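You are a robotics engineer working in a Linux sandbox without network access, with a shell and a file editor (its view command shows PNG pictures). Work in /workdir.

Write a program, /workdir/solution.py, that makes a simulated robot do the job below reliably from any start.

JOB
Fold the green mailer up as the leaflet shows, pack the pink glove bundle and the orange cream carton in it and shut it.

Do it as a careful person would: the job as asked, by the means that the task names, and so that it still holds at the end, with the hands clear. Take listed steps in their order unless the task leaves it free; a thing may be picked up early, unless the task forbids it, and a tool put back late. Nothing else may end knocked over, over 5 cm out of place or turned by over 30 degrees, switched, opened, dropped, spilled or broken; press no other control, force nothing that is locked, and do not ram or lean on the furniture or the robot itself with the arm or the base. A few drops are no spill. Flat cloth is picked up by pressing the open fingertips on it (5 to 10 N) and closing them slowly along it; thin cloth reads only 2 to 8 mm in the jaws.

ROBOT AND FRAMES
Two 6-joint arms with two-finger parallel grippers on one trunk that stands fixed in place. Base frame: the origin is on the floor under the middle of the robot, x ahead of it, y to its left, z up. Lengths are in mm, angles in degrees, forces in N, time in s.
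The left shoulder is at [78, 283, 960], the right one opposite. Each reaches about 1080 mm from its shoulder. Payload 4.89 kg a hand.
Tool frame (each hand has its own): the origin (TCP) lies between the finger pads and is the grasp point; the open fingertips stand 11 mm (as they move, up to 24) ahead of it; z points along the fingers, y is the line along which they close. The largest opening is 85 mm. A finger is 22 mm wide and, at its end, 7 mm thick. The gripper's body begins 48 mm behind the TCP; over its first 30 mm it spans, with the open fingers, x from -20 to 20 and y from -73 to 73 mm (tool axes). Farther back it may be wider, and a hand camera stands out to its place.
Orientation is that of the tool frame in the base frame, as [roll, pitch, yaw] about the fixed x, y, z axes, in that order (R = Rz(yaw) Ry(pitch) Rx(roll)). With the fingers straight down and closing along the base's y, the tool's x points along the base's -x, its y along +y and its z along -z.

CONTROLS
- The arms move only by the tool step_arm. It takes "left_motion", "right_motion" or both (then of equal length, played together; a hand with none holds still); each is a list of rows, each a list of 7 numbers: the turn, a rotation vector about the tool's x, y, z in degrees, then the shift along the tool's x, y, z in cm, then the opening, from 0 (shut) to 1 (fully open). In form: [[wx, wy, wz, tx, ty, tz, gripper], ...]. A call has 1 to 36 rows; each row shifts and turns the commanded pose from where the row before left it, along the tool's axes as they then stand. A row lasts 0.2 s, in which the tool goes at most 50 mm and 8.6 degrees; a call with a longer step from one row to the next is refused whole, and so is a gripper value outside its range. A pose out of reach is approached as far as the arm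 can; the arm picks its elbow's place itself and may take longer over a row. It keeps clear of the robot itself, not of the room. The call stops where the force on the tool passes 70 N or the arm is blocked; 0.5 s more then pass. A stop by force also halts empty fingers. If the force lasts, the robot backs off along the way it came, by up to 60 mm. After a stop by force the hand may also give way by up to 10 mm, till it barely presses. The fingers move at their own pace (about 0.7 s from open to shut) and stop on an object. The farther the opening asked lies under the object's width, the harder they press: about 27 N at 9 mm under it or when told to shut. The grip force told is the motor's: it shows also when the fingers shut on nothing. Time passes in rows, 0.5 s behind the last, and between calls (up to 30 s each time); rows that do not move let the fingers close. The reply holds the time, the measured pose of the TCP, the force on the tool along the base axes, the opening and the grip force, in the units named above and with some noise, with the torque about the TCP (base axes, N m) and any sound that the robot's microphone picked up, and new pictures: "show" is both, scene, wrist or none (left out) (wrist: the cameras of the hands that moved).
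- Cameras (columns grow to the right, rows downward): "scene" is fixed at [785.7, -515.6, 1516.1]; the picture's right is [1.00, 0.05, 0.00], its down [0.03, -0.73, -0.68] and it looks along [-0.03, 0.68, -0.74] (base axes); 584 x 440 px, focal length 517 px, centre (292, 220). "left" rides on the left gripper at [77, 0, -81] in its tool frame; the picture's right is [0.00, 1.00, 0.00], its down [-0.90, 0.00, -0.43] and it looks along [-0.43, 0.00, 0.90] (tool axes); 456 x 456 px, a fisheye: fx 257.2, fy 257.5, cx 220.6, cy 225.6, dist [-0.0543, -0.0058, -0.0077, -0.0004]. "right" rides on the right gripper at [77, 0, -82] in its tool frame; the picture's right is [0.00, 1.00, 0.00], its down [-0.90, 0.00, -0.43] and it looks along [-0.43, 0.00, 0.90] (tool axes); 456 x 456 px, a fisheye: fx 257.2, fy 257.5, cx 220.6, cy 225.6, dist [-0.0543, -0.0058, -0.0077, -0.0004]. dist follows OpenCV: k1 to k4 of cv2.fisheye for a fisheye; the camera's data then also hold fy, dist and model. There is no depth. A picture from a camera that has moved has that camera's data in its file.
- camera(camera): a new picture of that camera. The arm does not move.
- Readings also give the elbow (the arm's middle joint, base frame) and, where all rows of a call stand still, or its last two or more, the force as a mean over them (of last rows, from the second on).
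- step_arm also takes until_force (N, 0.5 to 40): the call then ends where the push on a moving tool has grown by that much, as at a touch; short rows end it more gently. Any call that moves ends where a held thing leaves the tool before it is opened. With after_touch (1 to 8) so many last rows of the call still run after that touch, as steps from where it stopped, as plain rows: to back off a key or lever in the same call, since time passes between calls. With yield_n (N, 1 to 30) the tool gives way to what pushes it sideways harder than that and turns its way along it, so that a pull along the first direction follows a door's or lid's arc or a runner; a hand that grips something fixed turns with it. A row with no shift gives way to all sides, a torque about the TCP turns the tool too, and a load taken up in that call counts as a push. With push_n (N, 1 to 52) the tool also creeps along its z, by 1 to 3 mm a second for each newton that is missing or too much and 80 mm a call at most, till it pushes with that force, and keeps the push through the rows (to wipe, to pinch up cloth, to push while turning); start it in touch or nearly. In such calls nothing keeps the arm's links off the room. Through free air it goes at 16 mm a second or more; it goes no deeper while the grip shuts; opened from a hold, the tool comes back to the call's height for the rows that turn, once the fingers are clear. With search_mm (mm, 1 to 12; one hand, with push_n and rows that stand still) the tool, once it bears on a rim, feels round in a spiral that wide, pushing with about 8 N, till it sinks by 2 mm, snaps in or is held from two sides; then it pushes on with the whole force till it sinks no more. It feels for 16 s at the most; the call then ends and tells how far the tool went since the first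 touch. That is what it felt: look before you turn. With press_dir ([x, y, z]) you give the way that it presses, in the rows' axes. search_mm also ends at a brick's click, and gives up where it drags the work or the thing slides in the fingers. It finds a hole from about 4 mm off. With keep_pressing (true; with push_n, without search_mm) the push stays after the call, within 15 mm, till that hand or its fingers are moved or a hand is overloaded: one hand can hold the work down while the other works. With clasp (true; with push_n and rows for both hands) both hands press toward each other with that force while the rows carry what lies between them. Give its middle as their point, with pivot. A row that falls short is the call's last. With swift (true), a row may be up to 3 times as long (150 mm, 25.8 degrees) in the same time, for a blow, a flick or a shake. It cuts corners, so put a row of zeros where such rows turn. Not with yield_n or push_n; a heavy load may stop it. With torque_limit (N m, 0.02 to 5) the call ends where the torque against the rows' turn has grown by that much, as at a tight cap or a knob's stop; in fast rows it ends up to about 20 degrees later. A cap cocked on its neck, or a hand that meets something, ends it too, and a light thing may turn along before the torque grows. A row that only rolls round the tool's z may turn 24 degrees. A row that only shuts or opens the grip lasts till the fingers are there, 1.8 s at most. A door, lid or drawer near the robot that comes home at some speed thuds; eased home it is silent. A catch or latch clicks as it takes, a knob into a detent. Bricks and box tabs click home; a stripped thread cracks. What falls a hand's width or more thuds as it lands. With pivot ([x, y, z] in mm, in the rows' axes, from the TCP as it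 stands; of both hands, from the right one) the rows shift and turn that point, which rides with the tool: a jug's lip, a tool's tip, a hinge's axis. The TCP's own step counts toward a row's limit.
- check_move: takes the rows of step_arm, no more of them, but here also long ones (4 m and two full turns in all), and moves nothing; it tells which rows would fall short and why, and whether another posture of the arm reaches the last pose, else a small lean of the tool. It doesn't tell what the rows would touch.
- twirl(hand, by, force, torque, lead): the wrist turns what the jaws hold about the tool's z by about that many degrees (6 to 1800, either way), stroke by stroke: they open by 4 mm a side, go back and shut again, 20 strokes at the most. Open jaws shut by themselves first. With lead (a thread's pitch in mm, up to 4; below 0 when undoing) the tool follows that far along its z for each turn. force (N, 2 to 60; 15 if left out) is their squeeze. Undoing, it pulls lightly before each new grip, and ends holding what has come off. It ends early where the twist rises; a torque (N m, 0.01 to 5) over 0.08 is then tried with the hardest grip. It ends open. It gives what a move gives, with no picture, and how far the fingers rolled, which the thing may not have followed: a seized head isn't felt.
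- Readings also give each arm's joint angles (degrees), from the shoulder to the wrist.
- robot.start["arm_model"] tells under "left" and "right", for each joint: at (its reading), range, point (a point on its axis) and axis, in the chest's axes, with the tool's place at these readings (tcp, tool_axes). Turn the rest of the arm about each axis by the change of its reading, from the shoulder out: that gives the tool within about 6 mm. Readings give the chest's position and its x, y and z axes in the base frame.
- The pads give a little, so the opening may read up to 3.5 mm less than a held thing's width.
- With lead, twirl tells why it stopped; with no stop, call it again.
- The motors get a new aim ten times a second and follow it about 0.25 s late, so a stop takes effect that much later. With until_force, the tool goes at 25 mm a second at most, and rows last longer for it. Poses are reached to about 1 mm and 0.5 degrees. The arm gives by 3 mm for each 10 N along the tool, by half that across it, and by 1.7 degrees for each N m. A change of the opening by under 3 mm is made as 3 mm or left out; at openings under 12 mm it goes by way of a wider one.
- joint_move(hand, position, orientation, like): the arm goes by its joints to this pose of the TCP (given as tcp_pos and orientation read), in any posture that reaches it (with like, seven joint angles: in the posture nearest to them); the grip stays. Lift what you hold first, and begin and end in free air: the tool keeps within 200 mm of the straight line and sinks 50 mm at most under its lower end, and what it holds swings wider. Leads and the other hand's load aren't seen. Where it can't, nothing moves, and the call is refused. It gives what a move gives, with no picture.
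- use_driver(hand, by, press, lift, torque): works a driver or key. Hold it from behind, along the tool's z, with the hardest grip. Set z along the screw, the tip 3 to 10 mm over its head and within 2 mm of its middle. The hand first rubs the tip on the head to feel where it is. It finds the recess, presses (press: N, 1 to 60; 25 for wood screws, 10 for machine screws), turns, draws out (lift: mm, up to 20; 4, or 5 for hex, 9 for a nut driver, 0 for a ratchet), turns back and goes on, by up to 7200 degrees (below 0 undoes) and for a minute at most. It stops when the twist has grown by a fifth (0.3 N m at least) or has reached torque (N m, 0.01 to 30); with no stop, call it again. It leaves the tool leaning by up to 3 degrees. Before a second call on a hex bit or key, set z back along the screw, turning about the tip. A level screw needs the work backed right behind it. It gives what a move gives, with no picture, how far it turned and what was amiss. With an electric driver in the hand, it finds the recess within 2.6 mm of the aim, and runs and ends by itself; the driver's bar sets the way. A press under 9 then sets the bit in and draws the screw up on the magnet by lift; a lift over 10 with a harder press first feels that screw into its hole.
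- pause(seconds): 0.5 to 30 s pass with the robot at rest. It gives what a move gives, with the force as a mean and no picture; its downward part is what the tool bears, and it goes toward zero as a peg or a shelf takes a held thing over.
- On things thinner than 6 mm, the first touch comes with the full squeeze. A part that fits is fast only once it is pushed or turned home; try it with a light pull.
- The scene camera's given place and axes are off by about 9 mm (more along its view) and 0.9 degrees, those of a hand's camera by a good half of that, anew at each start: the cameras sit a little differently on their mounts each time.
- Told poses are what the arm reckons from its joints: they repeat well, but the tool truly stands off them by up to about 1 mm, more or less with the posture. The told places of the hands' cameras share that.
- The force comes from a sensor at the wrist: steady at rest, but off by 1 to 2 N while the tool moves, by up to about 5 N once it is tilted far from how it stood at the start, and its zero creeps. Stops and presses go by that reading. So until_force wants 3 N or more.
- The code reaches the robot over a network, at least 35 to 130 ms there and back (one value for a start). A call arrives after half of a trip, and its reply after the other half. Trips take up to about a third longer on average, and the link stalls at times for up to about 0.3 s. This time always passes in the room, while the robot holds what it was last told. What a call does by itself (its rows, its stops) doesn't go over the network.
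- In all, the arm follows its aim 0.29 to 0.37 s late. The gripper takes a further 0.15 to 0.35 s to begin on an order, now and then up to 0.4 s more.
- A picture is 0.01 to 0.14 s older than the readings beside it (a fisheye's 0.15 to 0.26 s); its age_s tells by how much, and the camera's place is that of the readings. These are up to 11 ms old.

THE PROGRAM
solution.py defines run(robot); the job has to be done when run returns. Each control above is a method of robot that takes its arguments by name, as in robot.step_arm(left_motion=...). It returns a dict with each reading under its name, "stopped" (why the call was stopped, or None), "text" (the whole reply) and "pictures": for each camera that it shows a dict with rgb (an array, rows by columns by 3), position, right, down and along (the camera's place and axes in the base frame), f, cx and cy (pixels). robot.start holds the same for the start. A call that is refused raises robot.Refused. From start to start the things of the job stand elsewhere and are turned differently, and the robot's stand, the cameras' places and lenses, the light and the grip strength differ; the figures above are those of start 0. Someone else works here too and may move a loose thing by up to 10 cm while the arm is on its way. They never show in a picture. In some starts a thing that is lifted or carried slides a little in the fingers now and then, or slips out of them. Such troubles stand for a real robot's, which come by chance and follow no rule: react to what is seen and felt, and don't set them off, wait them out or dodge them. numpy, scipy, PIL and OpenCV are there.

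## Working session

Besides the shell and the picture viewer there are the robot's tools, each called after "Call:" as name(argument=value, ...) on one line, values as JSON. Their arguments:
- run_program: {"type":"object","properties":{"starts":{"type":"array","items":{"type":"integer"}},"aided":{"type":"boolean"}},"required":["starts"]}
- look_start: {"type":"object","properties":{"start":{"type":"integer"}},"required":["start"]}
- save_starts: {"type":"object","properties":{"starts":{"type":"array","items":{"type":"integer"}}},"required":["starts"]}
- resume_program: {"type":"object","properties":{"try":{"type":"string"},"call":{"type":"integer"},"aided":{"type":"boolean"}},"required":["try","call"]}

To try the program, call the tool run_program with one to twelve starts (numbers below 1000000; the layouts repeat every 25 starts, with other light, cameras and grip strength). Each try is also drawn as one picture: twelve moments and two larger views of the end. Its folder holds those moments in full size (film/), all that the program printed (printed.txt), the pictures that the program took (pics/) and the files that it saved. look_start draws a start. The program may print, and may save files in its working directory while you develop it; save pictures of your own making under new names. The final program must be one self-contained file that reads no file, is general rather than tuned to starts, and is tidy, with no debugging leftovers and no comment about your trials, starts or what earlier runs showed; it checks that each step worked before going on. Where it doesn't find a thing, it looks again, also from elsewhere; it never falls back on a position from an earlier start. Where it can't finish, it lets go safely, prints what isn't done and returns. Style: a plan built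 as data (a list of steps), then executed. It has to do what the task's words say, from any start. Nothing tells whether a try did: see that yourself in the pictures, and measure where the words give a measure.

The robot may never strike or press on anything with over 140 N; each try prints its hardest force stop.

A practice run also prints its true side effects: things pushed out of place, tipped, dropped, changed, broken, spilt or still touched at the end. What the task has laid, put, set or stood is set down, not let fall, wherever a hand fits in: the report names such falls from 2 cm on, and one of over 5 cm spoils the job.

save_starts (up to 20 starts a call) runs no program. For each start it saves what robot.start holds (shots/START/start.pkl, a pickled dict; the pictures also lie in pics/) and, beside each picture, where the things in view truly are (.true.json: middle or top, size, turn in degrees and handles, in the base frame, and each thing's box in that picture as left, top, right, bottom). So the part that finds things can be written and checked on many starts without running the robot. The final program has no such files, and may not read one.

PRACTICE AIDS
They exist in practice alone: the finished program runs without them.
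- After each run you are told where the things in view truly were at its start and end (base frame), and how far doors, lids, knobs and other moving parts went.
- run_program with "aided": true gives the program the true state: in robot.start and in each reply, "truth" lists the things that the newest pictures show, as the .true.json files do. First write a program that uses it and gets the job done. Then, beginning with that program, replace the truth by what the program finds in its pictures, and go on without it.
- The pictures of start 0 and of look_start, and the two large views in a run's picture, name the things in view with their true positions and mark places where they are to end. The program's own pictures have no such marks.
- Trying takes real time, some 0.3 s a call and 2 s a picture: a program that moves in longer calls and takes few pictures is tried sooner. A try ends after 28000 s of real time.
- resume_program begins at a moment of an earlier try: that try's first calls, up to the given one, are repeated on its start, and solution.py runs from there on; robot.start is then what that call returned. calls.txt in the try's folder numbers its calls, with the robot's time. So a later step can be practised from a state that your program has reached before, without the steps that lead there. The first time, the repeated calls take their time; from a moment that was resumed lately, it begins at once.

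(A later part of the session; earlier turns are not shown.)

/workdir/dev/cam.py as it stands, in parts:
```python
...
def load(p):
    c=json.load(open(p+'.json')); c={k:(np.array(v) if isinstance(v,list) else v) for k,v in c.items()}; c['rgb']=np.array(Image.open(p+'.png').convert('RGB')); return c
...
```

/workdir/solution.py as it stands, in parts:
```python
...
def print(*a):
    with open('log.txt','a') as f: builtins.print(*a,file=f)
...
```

View /workdir/tmp/a.png

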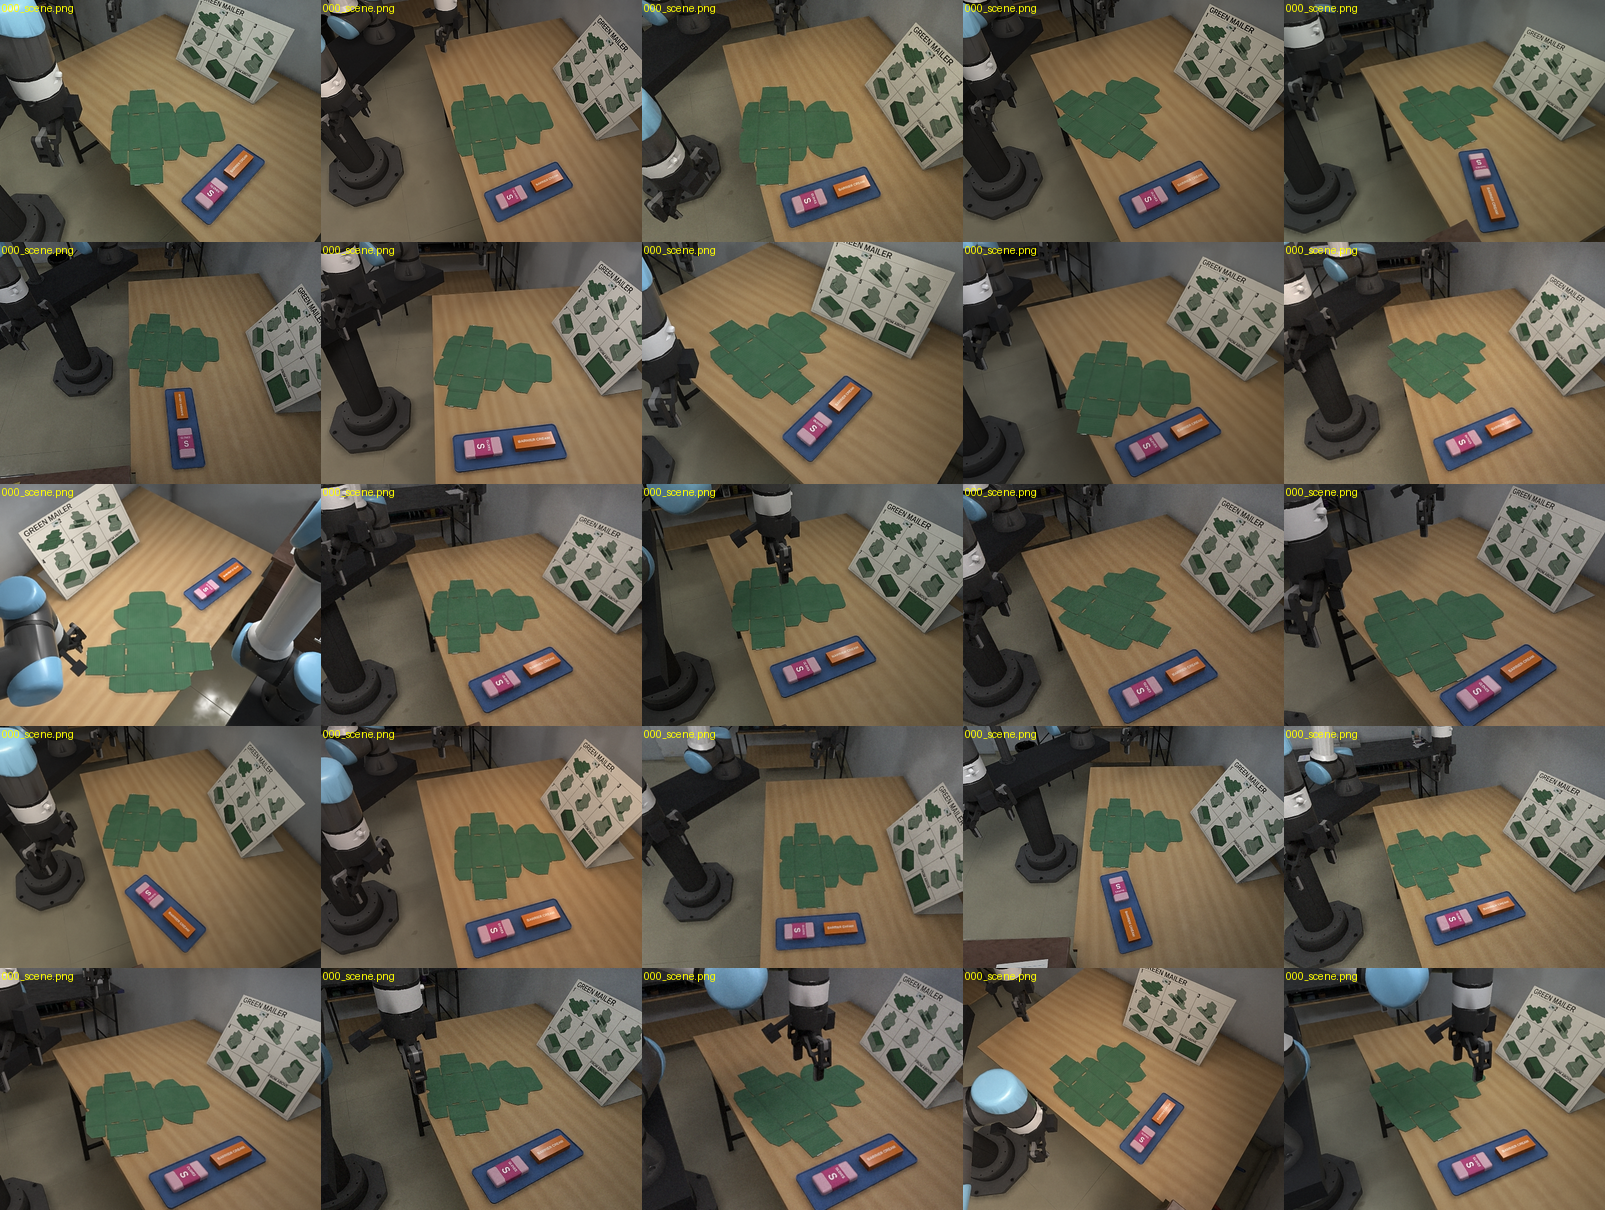

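```bash
mkdir -p /workdir/src && cd /workdir && cat > src/10_geometry.py <<'E'
"""Fold a roll-end mailer from its flat blank, pack the two goods in it and shut it.

Lengths are in mm, angles in degrees and poses are 4 x 4 matrices. The mailer's frame lies on the
table under the middle of its floor, with x toward the lid, y to the left and z up.
"""
import cv2
import numpy as np
from scipy.optimize import least_squares
from scipy.spatial.transform import Rotation

X, Y, Z = np.eye(3)
SIDE = {"left": 1, "right": -1}
OTHER = {"left": "right", "right": "left"}


class Failed(Exception):
    """A step did not come out as it should."""


# ---------------------------------------------------------------- geometry

def unit(vector):
    vector = np.asarray(vector, float)
    return vector / (np.linalg.norm(vector, axis=-1, keepdims=True) + 1e-12)


def cos(angle):
    return np.cos(np.radians(angle))


def sin(angle):
    return np.sin(np.radians(angle))


def bearing(vector):
    return np.degrees(np.arctan2(vector[1], vector[0]))


def heading(angle):
    return np.array([cos(angle), sin(angle), 0.0])


def wrapped(angle, period=360):
    return (angle + period / 2) % period - period / 2


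def frame(axes, origin):
    pose = np.eye(4)
    pose[:3, :3], pose[:3, 3] = axes, origin
    return pose


def shift(vector):
    return frame(np.eye(3), vector)


def spin(axis, angle):
    return cv2.Rodrigues(np.radians(angle) * np.asarray(axis, float))[0]


def turn(axis, angle, about=(0, 0, 0)):
    axes = spin(axis, angle)
    return frame(axes, about - axes @ np.asarray(about, float))


def inverse(pose):
    return frame(pose[:3, :3].T, -pose[:3, :3].T @ pose[:3, 3])


def moved(pose, points):
    return np.asarray(points, float) @ pose[:3, :3].T + pose[:3, 3]


def twist(a, b):
    """The rotation vector from pose a to pose b, in a's axes."""
    return Rotation.from_matrix(a[:3, :3].T @ b[:3, :3]).as_rotvec(degrees=True)


def blend(a, b, share):
    return frame(a[:3, :3] @ spin(twist(a, b), share), a[:3, 3] + share * (b[:3, 3] - a[:3, 3]))


def gap(a, b):
    """The distance and the angle between two poses."""
    return np.linalg.norm(a[:3, 3] - b[:3, 3]), np.linalg.norm(twist(a, b))


def steps(start, end, size):
    """Even steps of at most that size, without the start and with the end."""
    return np.linspace(start, end, 1 + max(1, int(np.ceil(abs(end - start) / size))))[1:]


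E
cat > src/20_model.py <<'E'
# ---------------------------------------------------------------- the mailer's shape

CARD = 2.7          # thickness of the board; creases turn about its middle
HALF_DEPTH = 56.5   # from the middle of the floor to the creases of the front and the back wall
HALF_WIDTH = 88.3   # and to the creases of the side walls
WALL = 63.0         # height of the walls


class Panel:
    """A stiff piece of the blank as it lies flat: its outline and the crease it hangs on."""

    def __init__(self, outline, parent=None, crease=(0, 0), outward=X):
        self.parent = parent
        self.crease = np.array([*crease, CARD / 2])
        self.outward = outward
        self.axis = np.cross(outward, Z)
        corners = np.array(outline, float)
        if cv2.contourArea(corners.astype(np.float32), oriented=True) < 0:
            corners = corners[::-1]
        rim, marks, normals = [], [], []
        for a, b in zip(corners, np.roll(corners, -1, axis=0)):
            count = int(np.ceil(np.linalg.norm(b - a) / 5))
            rim += [a + (b - a) * i / count for i in range(0, count, 3)]
            marks += [a + (b - a) * (i + 0.5) / count for i in range(count)]
            normals += [unit([b[1] - a[1], a[0] - b[0]])] * count
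        self.rim, self.marks, self.normals = (np.pad(v, ((0, 0), (0, 1))) for v in (rim, marks, normals))


def blank_panels():
    """All panels by name, each after its parent."""
    def both_y(half):
        return half + [(x, -y) for x, y in reversed(half)]

    def both_x(half):
        return half + [(-x, y) for x, y in reversed(half)]

    d, w, rim = HALF_DEPTH, HALF_WIDTH, HALF_DEPTH + WALL
    flap = [(229.1, 72.5), (265.3, 72.3), (273.5, 70.1), (280.5, 65), (285, 57.5), (285.8, 48.8)]
    ear = [(60, 85), (117.4, 85), (115.6, 112), (101.4, 137), (63, 137), (60, 133)]
    wing = [(121.5, 77), (126.7, 92.9), (134.2, 104.1), (146.7, 116.2), (168.4, 130.8), (203.9, 130.7), (222.9, 77)]
    panels = {
        "floor": Panel(both_y([(-d, w), (d, w)])),
        "front wall": Panel(both_y([(9 - rim, 3), (-rim, 9), (-rim, 85), (-d, 85)]), "floor", (-d, 0), -X),
        "back wall": Panel(both_y([(d, 85), (rim, 85)]), "floor", (d, 0), X),
        "lid": Panel(both_y([(rim, 77), (229.1, 77)]), "back wall", (rim, 0), X),
        "tuck flap": Panel(both_y(flap), "lid", (229.1, 0), X),
    }
    for side, s in SIDE.items():
        for name, parent, crease, outline in (
                ("front ear", "front wall", (-d, 85), [(-x, y) for x, y in ear]),
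                ("back ear", "back wall", (d, 85), ear),
                ("lid wing", "lid", (rim, 77), wing),
                ("outer wall", "floor", (0, w), both_x([(57.9, w), (57.9, 151.4)])),
                ("wall top", f"{side} outer wall", (0, 151.4), both_x([(54, 151.4), (53.8, 158.1)])),
                ("inner wall", f"{side} wall top", (0, 158.1), both_x([(53.8, 158.1), (50.8, 218.6)]))):
            panels[f"{side} {name}"] = Panel(np.multiply(outline, (1, s)), parent, np.multiply(crease, (1, s)), s * Y)
    return panels


PANELS = blank_panels()


def mailer_frame(state):
    return frame(spin(Z, state["yaw"]), (state["x"], state["y"], state["z"]))


def panel_frames(state):
    """For each panel, the pose that takes it from the flat blank to its place in the room."""
    frames = {}
    for name, panel in PANELS.items():
        if panel.parent is None:
            frames[name] = mailer_frame(state)
        else:
            frames[name] = frames[panel.parent] @ turn(panel.axis, state[name], panel.crease)
    return frames


E
cat > src/30_vision.py <<'E'
# ---------------------------------------------------------------- seeing

MOUNT = ("right", "down", "along", "pitch", "pan", "roll")  # the ways a camera can be off its told place


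def mount_spread(camera):
    spread = (6, 6, 12, 0.8, 0.8, 0.8) if camera == "scene" else (4, 4, 7, 0.5, 0.5, 0.5)
    return {f"{camera} {way}": size for way, size in zip(MOUNT, spread)}


class View:
    """One picture with its camera. A state holds the mailer's pose and folds and the cameras' errors."""

    def __init__(self, camera, picture):
        self.camera = camera
        self.rgb = np.asarray(picture["rgb"], np.float32)
        self.told = frame(np.transpose([picture[k] for k in MOUNT[:3]]), picture["position"])
        self.focal = np.array([picture["f"], picture.get("fy", picture["f"])])
        self.centre = np.array([picture["cx"], picture["cy"]]) - 0.5
        self.fisheye = picture.get("dist")
        red, green, blue = np.moveaxis(cv2.GaussianBlur(self.rgb, (0, 0), 0.8), 2, 0)
        self.greenness = np.minimum(green - red, 1.3 * (green - blue)) / (green + 15) - 0.12
        self.green = self.greenness > 0
        self.table = (red > green) & (green > blue) & (red - blue > 0.2 * red + 8) & (red > 60)
        self.evidence = self.green.astype(np.float32) - np.where(self.table, 1, 0.2) * ~self.green

    def pose(self, state):
        error = [state[f"{self.camera} {way}"] for way in MOUNT]
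        return self.told @ frame(spin(error[3:], 1), error[:3])

    def lens(self, angle):
        """How far from the centre, in focal lengths, a ray at this angle (radians) is drawn."""
        if self.fisheye is None:
            return np.tan(np.minimum(angle, 1.3))
        angle = np.minimum(angle, 1.4)
        return angle * np.polyval([*self.fisheye[::-1], 1], angle ** 2)

    def project(self, state, points):
        seen = moved(inverse(self.pose(state)), points)
        angle = np.arctan2(np.hypot(seen[..., 0], seen[..., 1]), seen[..., 2])
        return self.centre + self.focal * unit(seen[..., :2]) * self.lens(angle)[..., None]

    def on_level(self, state, pixels, height):
        """Where the rays through these pixels meet a level plane."""
        offset = (np.asarray(pixels, float) - self.centre) / self.focal
        angles = np.linspace(0, 1.3, 400)
        angle = np.interp(np.linalg.norm(offset, axis=-1, keepdims=True), self.lens(angles), angles)
        pose = self.pose(state)
        rays = np.concatenate([unit(offset) * np.sin(angle), np.cos(angle)], axis=-1) @ pose[:3, :3].T
        return pose[:3, 3] + rays * (height - pose[2, 3]) / np.minimum(rays[..., 2:], -0.05)

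    def sample(self, image, pixels):
        pixels = np.asarray(pixels, np.float32)
        return cv2.remap(image.astype(np.float32), pixels[..., 0], pixels[..., 1], cv2.INTER_LINEAR)

    def silhouette(self, state):
        mask = np.zeros(self.green.shape, np.uint8)
        rims = [moved(pose, PANELS[name].rim + Z * CARD / 2) for name, pose in panel_frames(state).items()]
        pixels = np.round(16 * self.project(state, np.vstack(rims))).astype(np.int32)
        for rim in np.split(pixels, np.cumsum([len(rim) for rim in rims])[:-1]):
            cv2.fillPoly(mask, [rim], 1, shift=4)
        return mask

    def support(self, state):
        """Green pixels inside the model's silhouette, less those that are surely not the mailer."""
        return float(self.evidence[self.silhouette(state) > 0].sum())

    def borders(self, inside, pixels, normals, reach):
        """Along each normal, the nearest place where the signed map `inside` ends.

        Gives whether there is one, how far out it lies, and whether bare table lies beyond it.
        """
        along = np.arange(-reach - 4, reach + 4.1, 0.5)
        lines = pixels[:, None] + along[:, None] * normals[:, None]
        within = self.sample(inside, lines) > 0
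        ends = within[:, 8:-8] & ~within[:, 9:-7] & within[:, 4:-12] & ~within[:, 13:-3]
        index = 8 + np.argmin(np.where(ends, abs(along[8:-8]), np.inf), axis=1)
        rows = np.arange(len(pixels))
        colours = self.sample(self.rgb, lines)[rows[:, None], index[:, None] + np.arange(-5, 7)]
        inner, outer = colours[:, :2].mean(axis=1), colours[:, -2:].mean(axis=1)
        contrast = inner - outer
        share = np.einsum("nkc,nc->nk", colours - outer[:, None], contrast) / (1 + (contrast ** 2).sum(axis=1))[:, None]
        offset = along[index] - 1.75 + 0.5 * share[:, 2:-2].sum(axis=1)
        found = ends.any(axis=1) & (abs(offset - along[index]) < 2)
        return found, offset, self.sample(self.table, lines)[rows, index + 6] > 0.5

    def outline(self, state, reach):
        """Pair points on the model's silhouette with the border of the green nearest to them."""
        parts = []
        for number, (name, pose) in enumerate(panel_frames(state).items()):
            marks, outward = PANELS[name].marks, PANELS[name].normals
            low, high, ahead, out = self.project(state, moved(
                pose, [marks, marks + CARD * Z, marks + np.cross(Z, outward), marks + outward]))
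            normals = unit((ahead - low)[:, ::-1] * (1, -1))
            normals *= np.sign(np.sum(normals * (out - low), axis=1))[:, None]
            upper = (np.sum(normals * (high - low), axis=1) > 0)[:, None]
            parts.append((np.full(len(marks), number), marks + upper * CARD * Z, np.where(upper, high, low), normals))
        numbers, marks, pixels, normals = (np.concatenate(part) for part in zip(*parts))
        beyond = pixels[:, None] + np.array([2.5, 4, 5.5])[:, None] * normals[:, None]
        free = self.sample(self.silhouette(state), beyond).max(axis=1) < 0.3
        found, offset, on_table = self.borders(self.greenness, pixels, normals, reach)
        use = free & found & (on_table | (offset > -1.5))  # green that ends early may only be hidden by a hand
        return numbers[use], marks[use], (pixels + offset[:, None] * normals)[use], normals[use]

    def misfit(self, state):
        """The share of the silhouette's area that the picture clearly contradicts."""
        mask = self.silhouette(state)
        _, blobs = cv2.connectedComponents(self.green.astype(np.uint8))
        own = self.green & np.isin(blobs, np.unique(blobs[mask > 0]))
        distance = cv2.distanceTransform(1 - mask, cv2.DIST_L2, 3)
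        spilt = own & (distance > 2) & (distance < 25)
        bare = self.table & (cv2.erode(mask, np.ones((5, 5), np.uint8)) > 0)
        return (spilt.sum() + bare.sum() + 1) / ((own & (mask > 0)).sum() + 1)


def refined(views, state, spread, reaches=(8, 5, 3, 2)):
    """Fit the entries of the state that `spread` names (with how far off each may be) to the outlines."""
    names = list(spread)
    start, sizes = np.array([state[n] for n in names], float), np.array([spread[n] for n in names], float)

    def state_at(change):
        return {**state, **dict(zip(names, start + change * sizes))}

    def residuals(change, pairs, scale):
        trial = state_at(change)
        frames = np.array(list(panel_frames(trial).values()))
        parts = [change]
        for view, (numbers, marks, pixels, normals) in zip(views, pairs):
            points = np.einsum("nij,nj->ni", frames[numbers, :3, :3], marks) + frames[numbers, :3, 3]
            miss = np.sum((view.project(trial, points) - pixels) * normals, axis=1)
            parts.append(np.sign(miss) * scale * np.sqrt(np.log1p((miss / scale) ** 2)))
        return np.concatenate(parts)

    change = np.zeros(len(names))
    for reach in reaches:
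        pairs = [view.outline(state_at(change), reach) for view in views]
        change = least_squares(residuals, change, args=(pairs, reach / 3), diff_step=None, max_nfev=6).x
    return state_at(change)


def climbed(views, state, strides):
    """Coarse search: step the named entries while the silhouettes fit better, then halve the strides."""
    def score(trial):
        return sum(view.support(trial) for view in views)

    best = score(state)
    for scale in (1, 0.5, 0.25):
        better = True
        while better:
            better = False
            for name, stride in strides.items():
                for sign in (1, -1):
                    trial = {**state, name: state[name] + sign * scale * stride}
                    if (value := score(trial)) > best + 2:
                        state, best, better = trial, value, True
                        break
    return state


def searched(view, state):
    """Find the mailer, folded as the state says, anywhere in one picture."""
    count, _, stats, middles = cv2.connectedComponentsWithStats(view.green.astype(np.uint8))
    if count < 2 or stats[1:, cv2.CC_STAT_AREA].max() < 800:
        raise Failed("the mailer is not in sight")
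    middle = view.on_level(state, middles[1 + stats[1:, cv2.CC_STAT_AREA].argmax()], state["z"])
    trials = []
    for yaw in range(-180, 180, 15):
        trial = {**state, "x": middle[0], "y": middle[1], "yaw": yaw}
        drawn = view.on_level(state, np.argwhere(view.silhouette(trial)).mean(axis=0)[::-1], state["z"])
        trial["x"], trial["y"], _ = 2 * middle - drawn
        trials.append(trial)
    trials.sort(key=view.support)
    return max((climbed([view], trial, {"x": 12, "y": 12, "yaw": 6}) for trial in trials[-3:]), key=view.support)


E
cat > dev/build.sh <<'E'
#!/bin/bash
# usage: build.sh [overlay...]  -> solution.py (src/* + overlays)
cd /workdir; cat src/*.py > dev/core.py; cat src/*.py "$@" > solution.py; python3 -m py_compile solution.py
E
chmod +x dev/build.sh; cat src/*.py > dev/core.py
cat > dev/vis.py <<'E'
import sys,json; sys.path.insert(0,'/workdir/dev')
from core import *
from PIL import Image
np.set_printoptions(precision=1,suppress=True,linewidth=200)
def loadview(p):
    p=p.replace('.png',''); c=json.load(open(p+'.json')); c['rgb']=np.array(Image.open(p+'.png').convert('RGB')); return View(p.split('_')[-1],c)
def state0():
    s={'x':0,'y':0,'z':730,'yaw':0,**{n:0 for n in PANELS}}
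    for c in ('scene','left','right'): s.update({k:0 for k in mount_spread(c)})
    return s
def overlay(v,st,k=2):
    im=cv2.resize(v.rgb.astype(np.uint8),None,fx=k,fy=k,interpolation=cv2.INTER_CUBIC)
    for n,T in panel_frames(st).items():
        uv=(v.project(st,moved(T,PANELS[n].rim+Z*CARD/2))+.5)*k-.5
        cv2.polylines(im,[np.round(uv*16).astype(np.int32)],True,(255,255,0),1,cv2.LINE_AA,4)
    for p in v.outline(st,3)[2]: cv2.circle(im,tuple(np.round((p+.5)*k-.5).astype(int).tolist()),1,(255,0,0),-1)
    return im
def truth(s):
    T={}
    for c in ['scene','left','right']:
        for t in json.load(open(f'/workdir/shots/{s}/pics/000_{c}.true.json'))['things']: T[t['name']]=t
    return T
E
cat > tmp/t1.py <<'E'
import sys,time; sys.path.insert(0,'dev')
from vis import *
for s in range(25):
    V=[loadview(f'shots/{s}/pics/000_{c}') for c in ('scene','left','right')]
    m=truth(s)['green mailer']; t=time.time()
    a=searched(V[0],state0()); t1=time.time()
    b=refined(V[:1],a,{'x':30,'y':30,'z':30,'yaw':5}); t2=time.time()
    e=lambda a:np.array([a['x']-m['centre'][0],a['y']-m['centre'][1],a['z']-730,wrapped(a['yaw']-m['yaw']-90)])
    print(s,e(a),e(b),'%.3f'%V[0].misfit(b),'%.1f %.1f'%(t1-t,t2-t1))
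    if s==22: Image.fromarray(overlay(V[0],b)).save('tmp/a.png')
E
python3 tmp/t1.py
```

```text
0 [ 6.7 21.4  0.   0.5] [ 7.9 16.7  4.7  0. ] 0.000 0.1 0.1
1 [-2.3 -5.8  0.  -1. ] [ -3.6   3.1 -20.7  -0.5] 0.001 0.1 0.1
2 [1.3 8.5 0.  0.5] [ 5.8  1.9 13.3  0. ] 0.001 0.1 0.1
3 [13.4 23.4  0.  -0.5] [16.9 15.   9.   0. ] 0.001 0.1 0.1
4 [  7.4 -18.8   0.    0.5] [  0.5   2.7 -24.1   0.7] 0.000 0.1 0.1
5 [ 0.8 32.8  0.  -0.5] [11.9 18.4 21.7 -0.5] 0.000 0.1 0.1
6 [-4.6 22.5  0.  -0.5] [ 9.4  4.7 23.6 -0.8] 0.000 0.1 0.1
7 [-22.1  13.8   0.    0. ] [-19.1  -3.6  18.7   0.5] 0.000 0.1 0.1
8 [-8.3  0.6  0.   1. ] [-7.2 -1.3  1.8  0.6] 0.000 0.1 0.1
9 [-3.  -5.9  0.   2. ] [ -7.1   8.7 -14.3   1.1] 0.001 0.1 0.1
10 [ 7.5  4.2  0.  -0.5] [ 14.4   1.6 -18.9   0.1] 0.003 0.1 0.1
11 [18.1  5.1  0.  -1. ] [20.   4.2 -1.3 -0.6] 0.000 0.1 0.1
12 [-7.8  9.9  0.  -0.5] [-9.5  2.9  6.7  0. ] 0.000 0.1 0.0
13 [ 8.5 -5.4  0.   2. ] [ 10.8 -10.2   3.7   1.4] 0.001 0.1 0.1
14 [ -3.7 -19.9   0.    0.5] [ -2.2 -23.2   0.9   0.4] 0.001 0.1 0.1
15 [-31.2 -12.8   0.    1. ] [-34.3 -11.7  -5.3   0.8] 0.000 0.1 0.1
16 [0.6 8.4 0.  0. ] [ 1.4  8.6 -0.5 -0.2] 0.003 0.1 0.1
17 [ -1.2 -11.1   0.   -1. ] [  0.6 -13.9  -0.4   0.1] 0.000 0.1 0.1
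18 [-13.7   6.4   0.   -0.5] [-11.3   3.1   2.   -0.5] 0.000 0.1 0.0
19 [ 14.  -17.7   0.    1. ] [ 13.1  -8.5 -12.9   0.7] 0.000 0.1 0.1
20 [-11. -11.   0.   0.] [ -9.4 -17.7   4.2   0.4] 0.000 0.1 0.1
21 [13.3  1.7  0.   0. ] [10.1 -5.2  7.  -0.5] 0.000 0.1 0.1
22 [ -9.1 -12.8   0.    0. ] [ -6.1  -6.4 -11.1   0.9] 0.001 0.1 0.1
23 [-7.2 -5.9  0.   0.5] [-6.3 -8.5  1.8  0. ] 0.004 0.1 0.0
24 [-15.2 -15.6   0.    1. ] [ -7.7  -2.1 -17.3   0.6] 0.000 0.1 0.1
```

```bash
cd /workdir
cat > dev/handmodel.py <<'E'
import numpy as np
def ahead(w):
    y = 37.0 - (85.3 - w) / 2
    return 11.0 + np.sqrt(57.5**2 - y**2) - 44.0
def boxes(w):
    a=ahead(w); B={}
    for s in (1,-1):
        o=lambda p,q:sorted((s*p,s*q))
        B['finger%+d'%s]=((-11,11),o(w/2,w/2+7.5),(a-38,a))
        for i in range(4):
            f=(i+1)/4; B['knuckle%+d%d'%(s,i)]=((-19,19) if i else (-14,14),o(w/2+(12-w/2)*f*0.9,w/2+24+(62+11*w/85-w/2-24)*f),(a-38+(-66-a+38)*f,a-38+(-66-a+38)*(f-.25)))
    B['palm']=((-20,20),(-62-11*w/85,62+11*w/85),(-95,-60))
    B['palm0']=((-20,20),(-20,20),(-60,-48))
    B['body']=((-38,38),(-42,42),(-200,-78))
    B['cam']=((60,100),(-20,20),(-115,-75))
    B['mount']=((38,80),(-12,12),(-135,-105))
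    B['box']=((-70,-38),(-25,25),(-160,-115))
    B['wrist']=((-45,45),(-45,45),(-295,-200))
    return B
def corners(b): return np.array([[x,y,z] for x in b[0] for y in b[1] for z in b[2]],float)
EDGES=[(i,j) for i in range(8) for j in range(i) if bin(i^j).count('1')==1]
E
cat > tmp/t2.py <<'E'
import sys,pickle; sys.path.insert(0,'dev')
from vis import *; from handmodel import *
out=[]
for s in (12,24,22,0):
    v=loadview(f'shots/{s}/pics/000_scene'); m=truth(s)['green mailer']; d=pickle.load(open(f'shots/{s}/start.pkl','rb'))
    st={**state0(),'x':m['centre'][0],'y':m['centre'][1],'yaw':m['yaw']+90}
    st=climbed([v],st,{'scene pitch':.5,'scene pan':.5}); st=refined([v],st,mount_spread('scene'))
    T=frame(Rotation.from_euler('xyz',d['right_orientation'],degrees=True).as_matrix(),d['right_tcp_pos'])
    k=3; im=cv2.resize((255*(v.rgb/255)**.55).astype(np.uint8),None,fx=k,fy=k,interpolation=cv2.INTER_CUBIC)
    for n,b in boxes(85).items():
        uv=(v.project(st,moved(T,corners(b)))*k).astype(int).tolist()
        for i,j in EDGES: cv2.line(im,uv[i],uv[j],(255,255,0) if n not in('cam','box') else (255,0,0),1)
    u,w=(v.project(st,moved(T,(0,0,-80)))*k).astype(int); u=max(u,300); w=max(w,250)
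    out.append(im[w-250:w+250,u-300:u+300])
Image.fromarray(np.vstack([np.hstack(out[:2]),np.hstack(out[2:])])).save('tmp/a.png')
E
python3 tmp/t2.py
```

```text
(no output)
```

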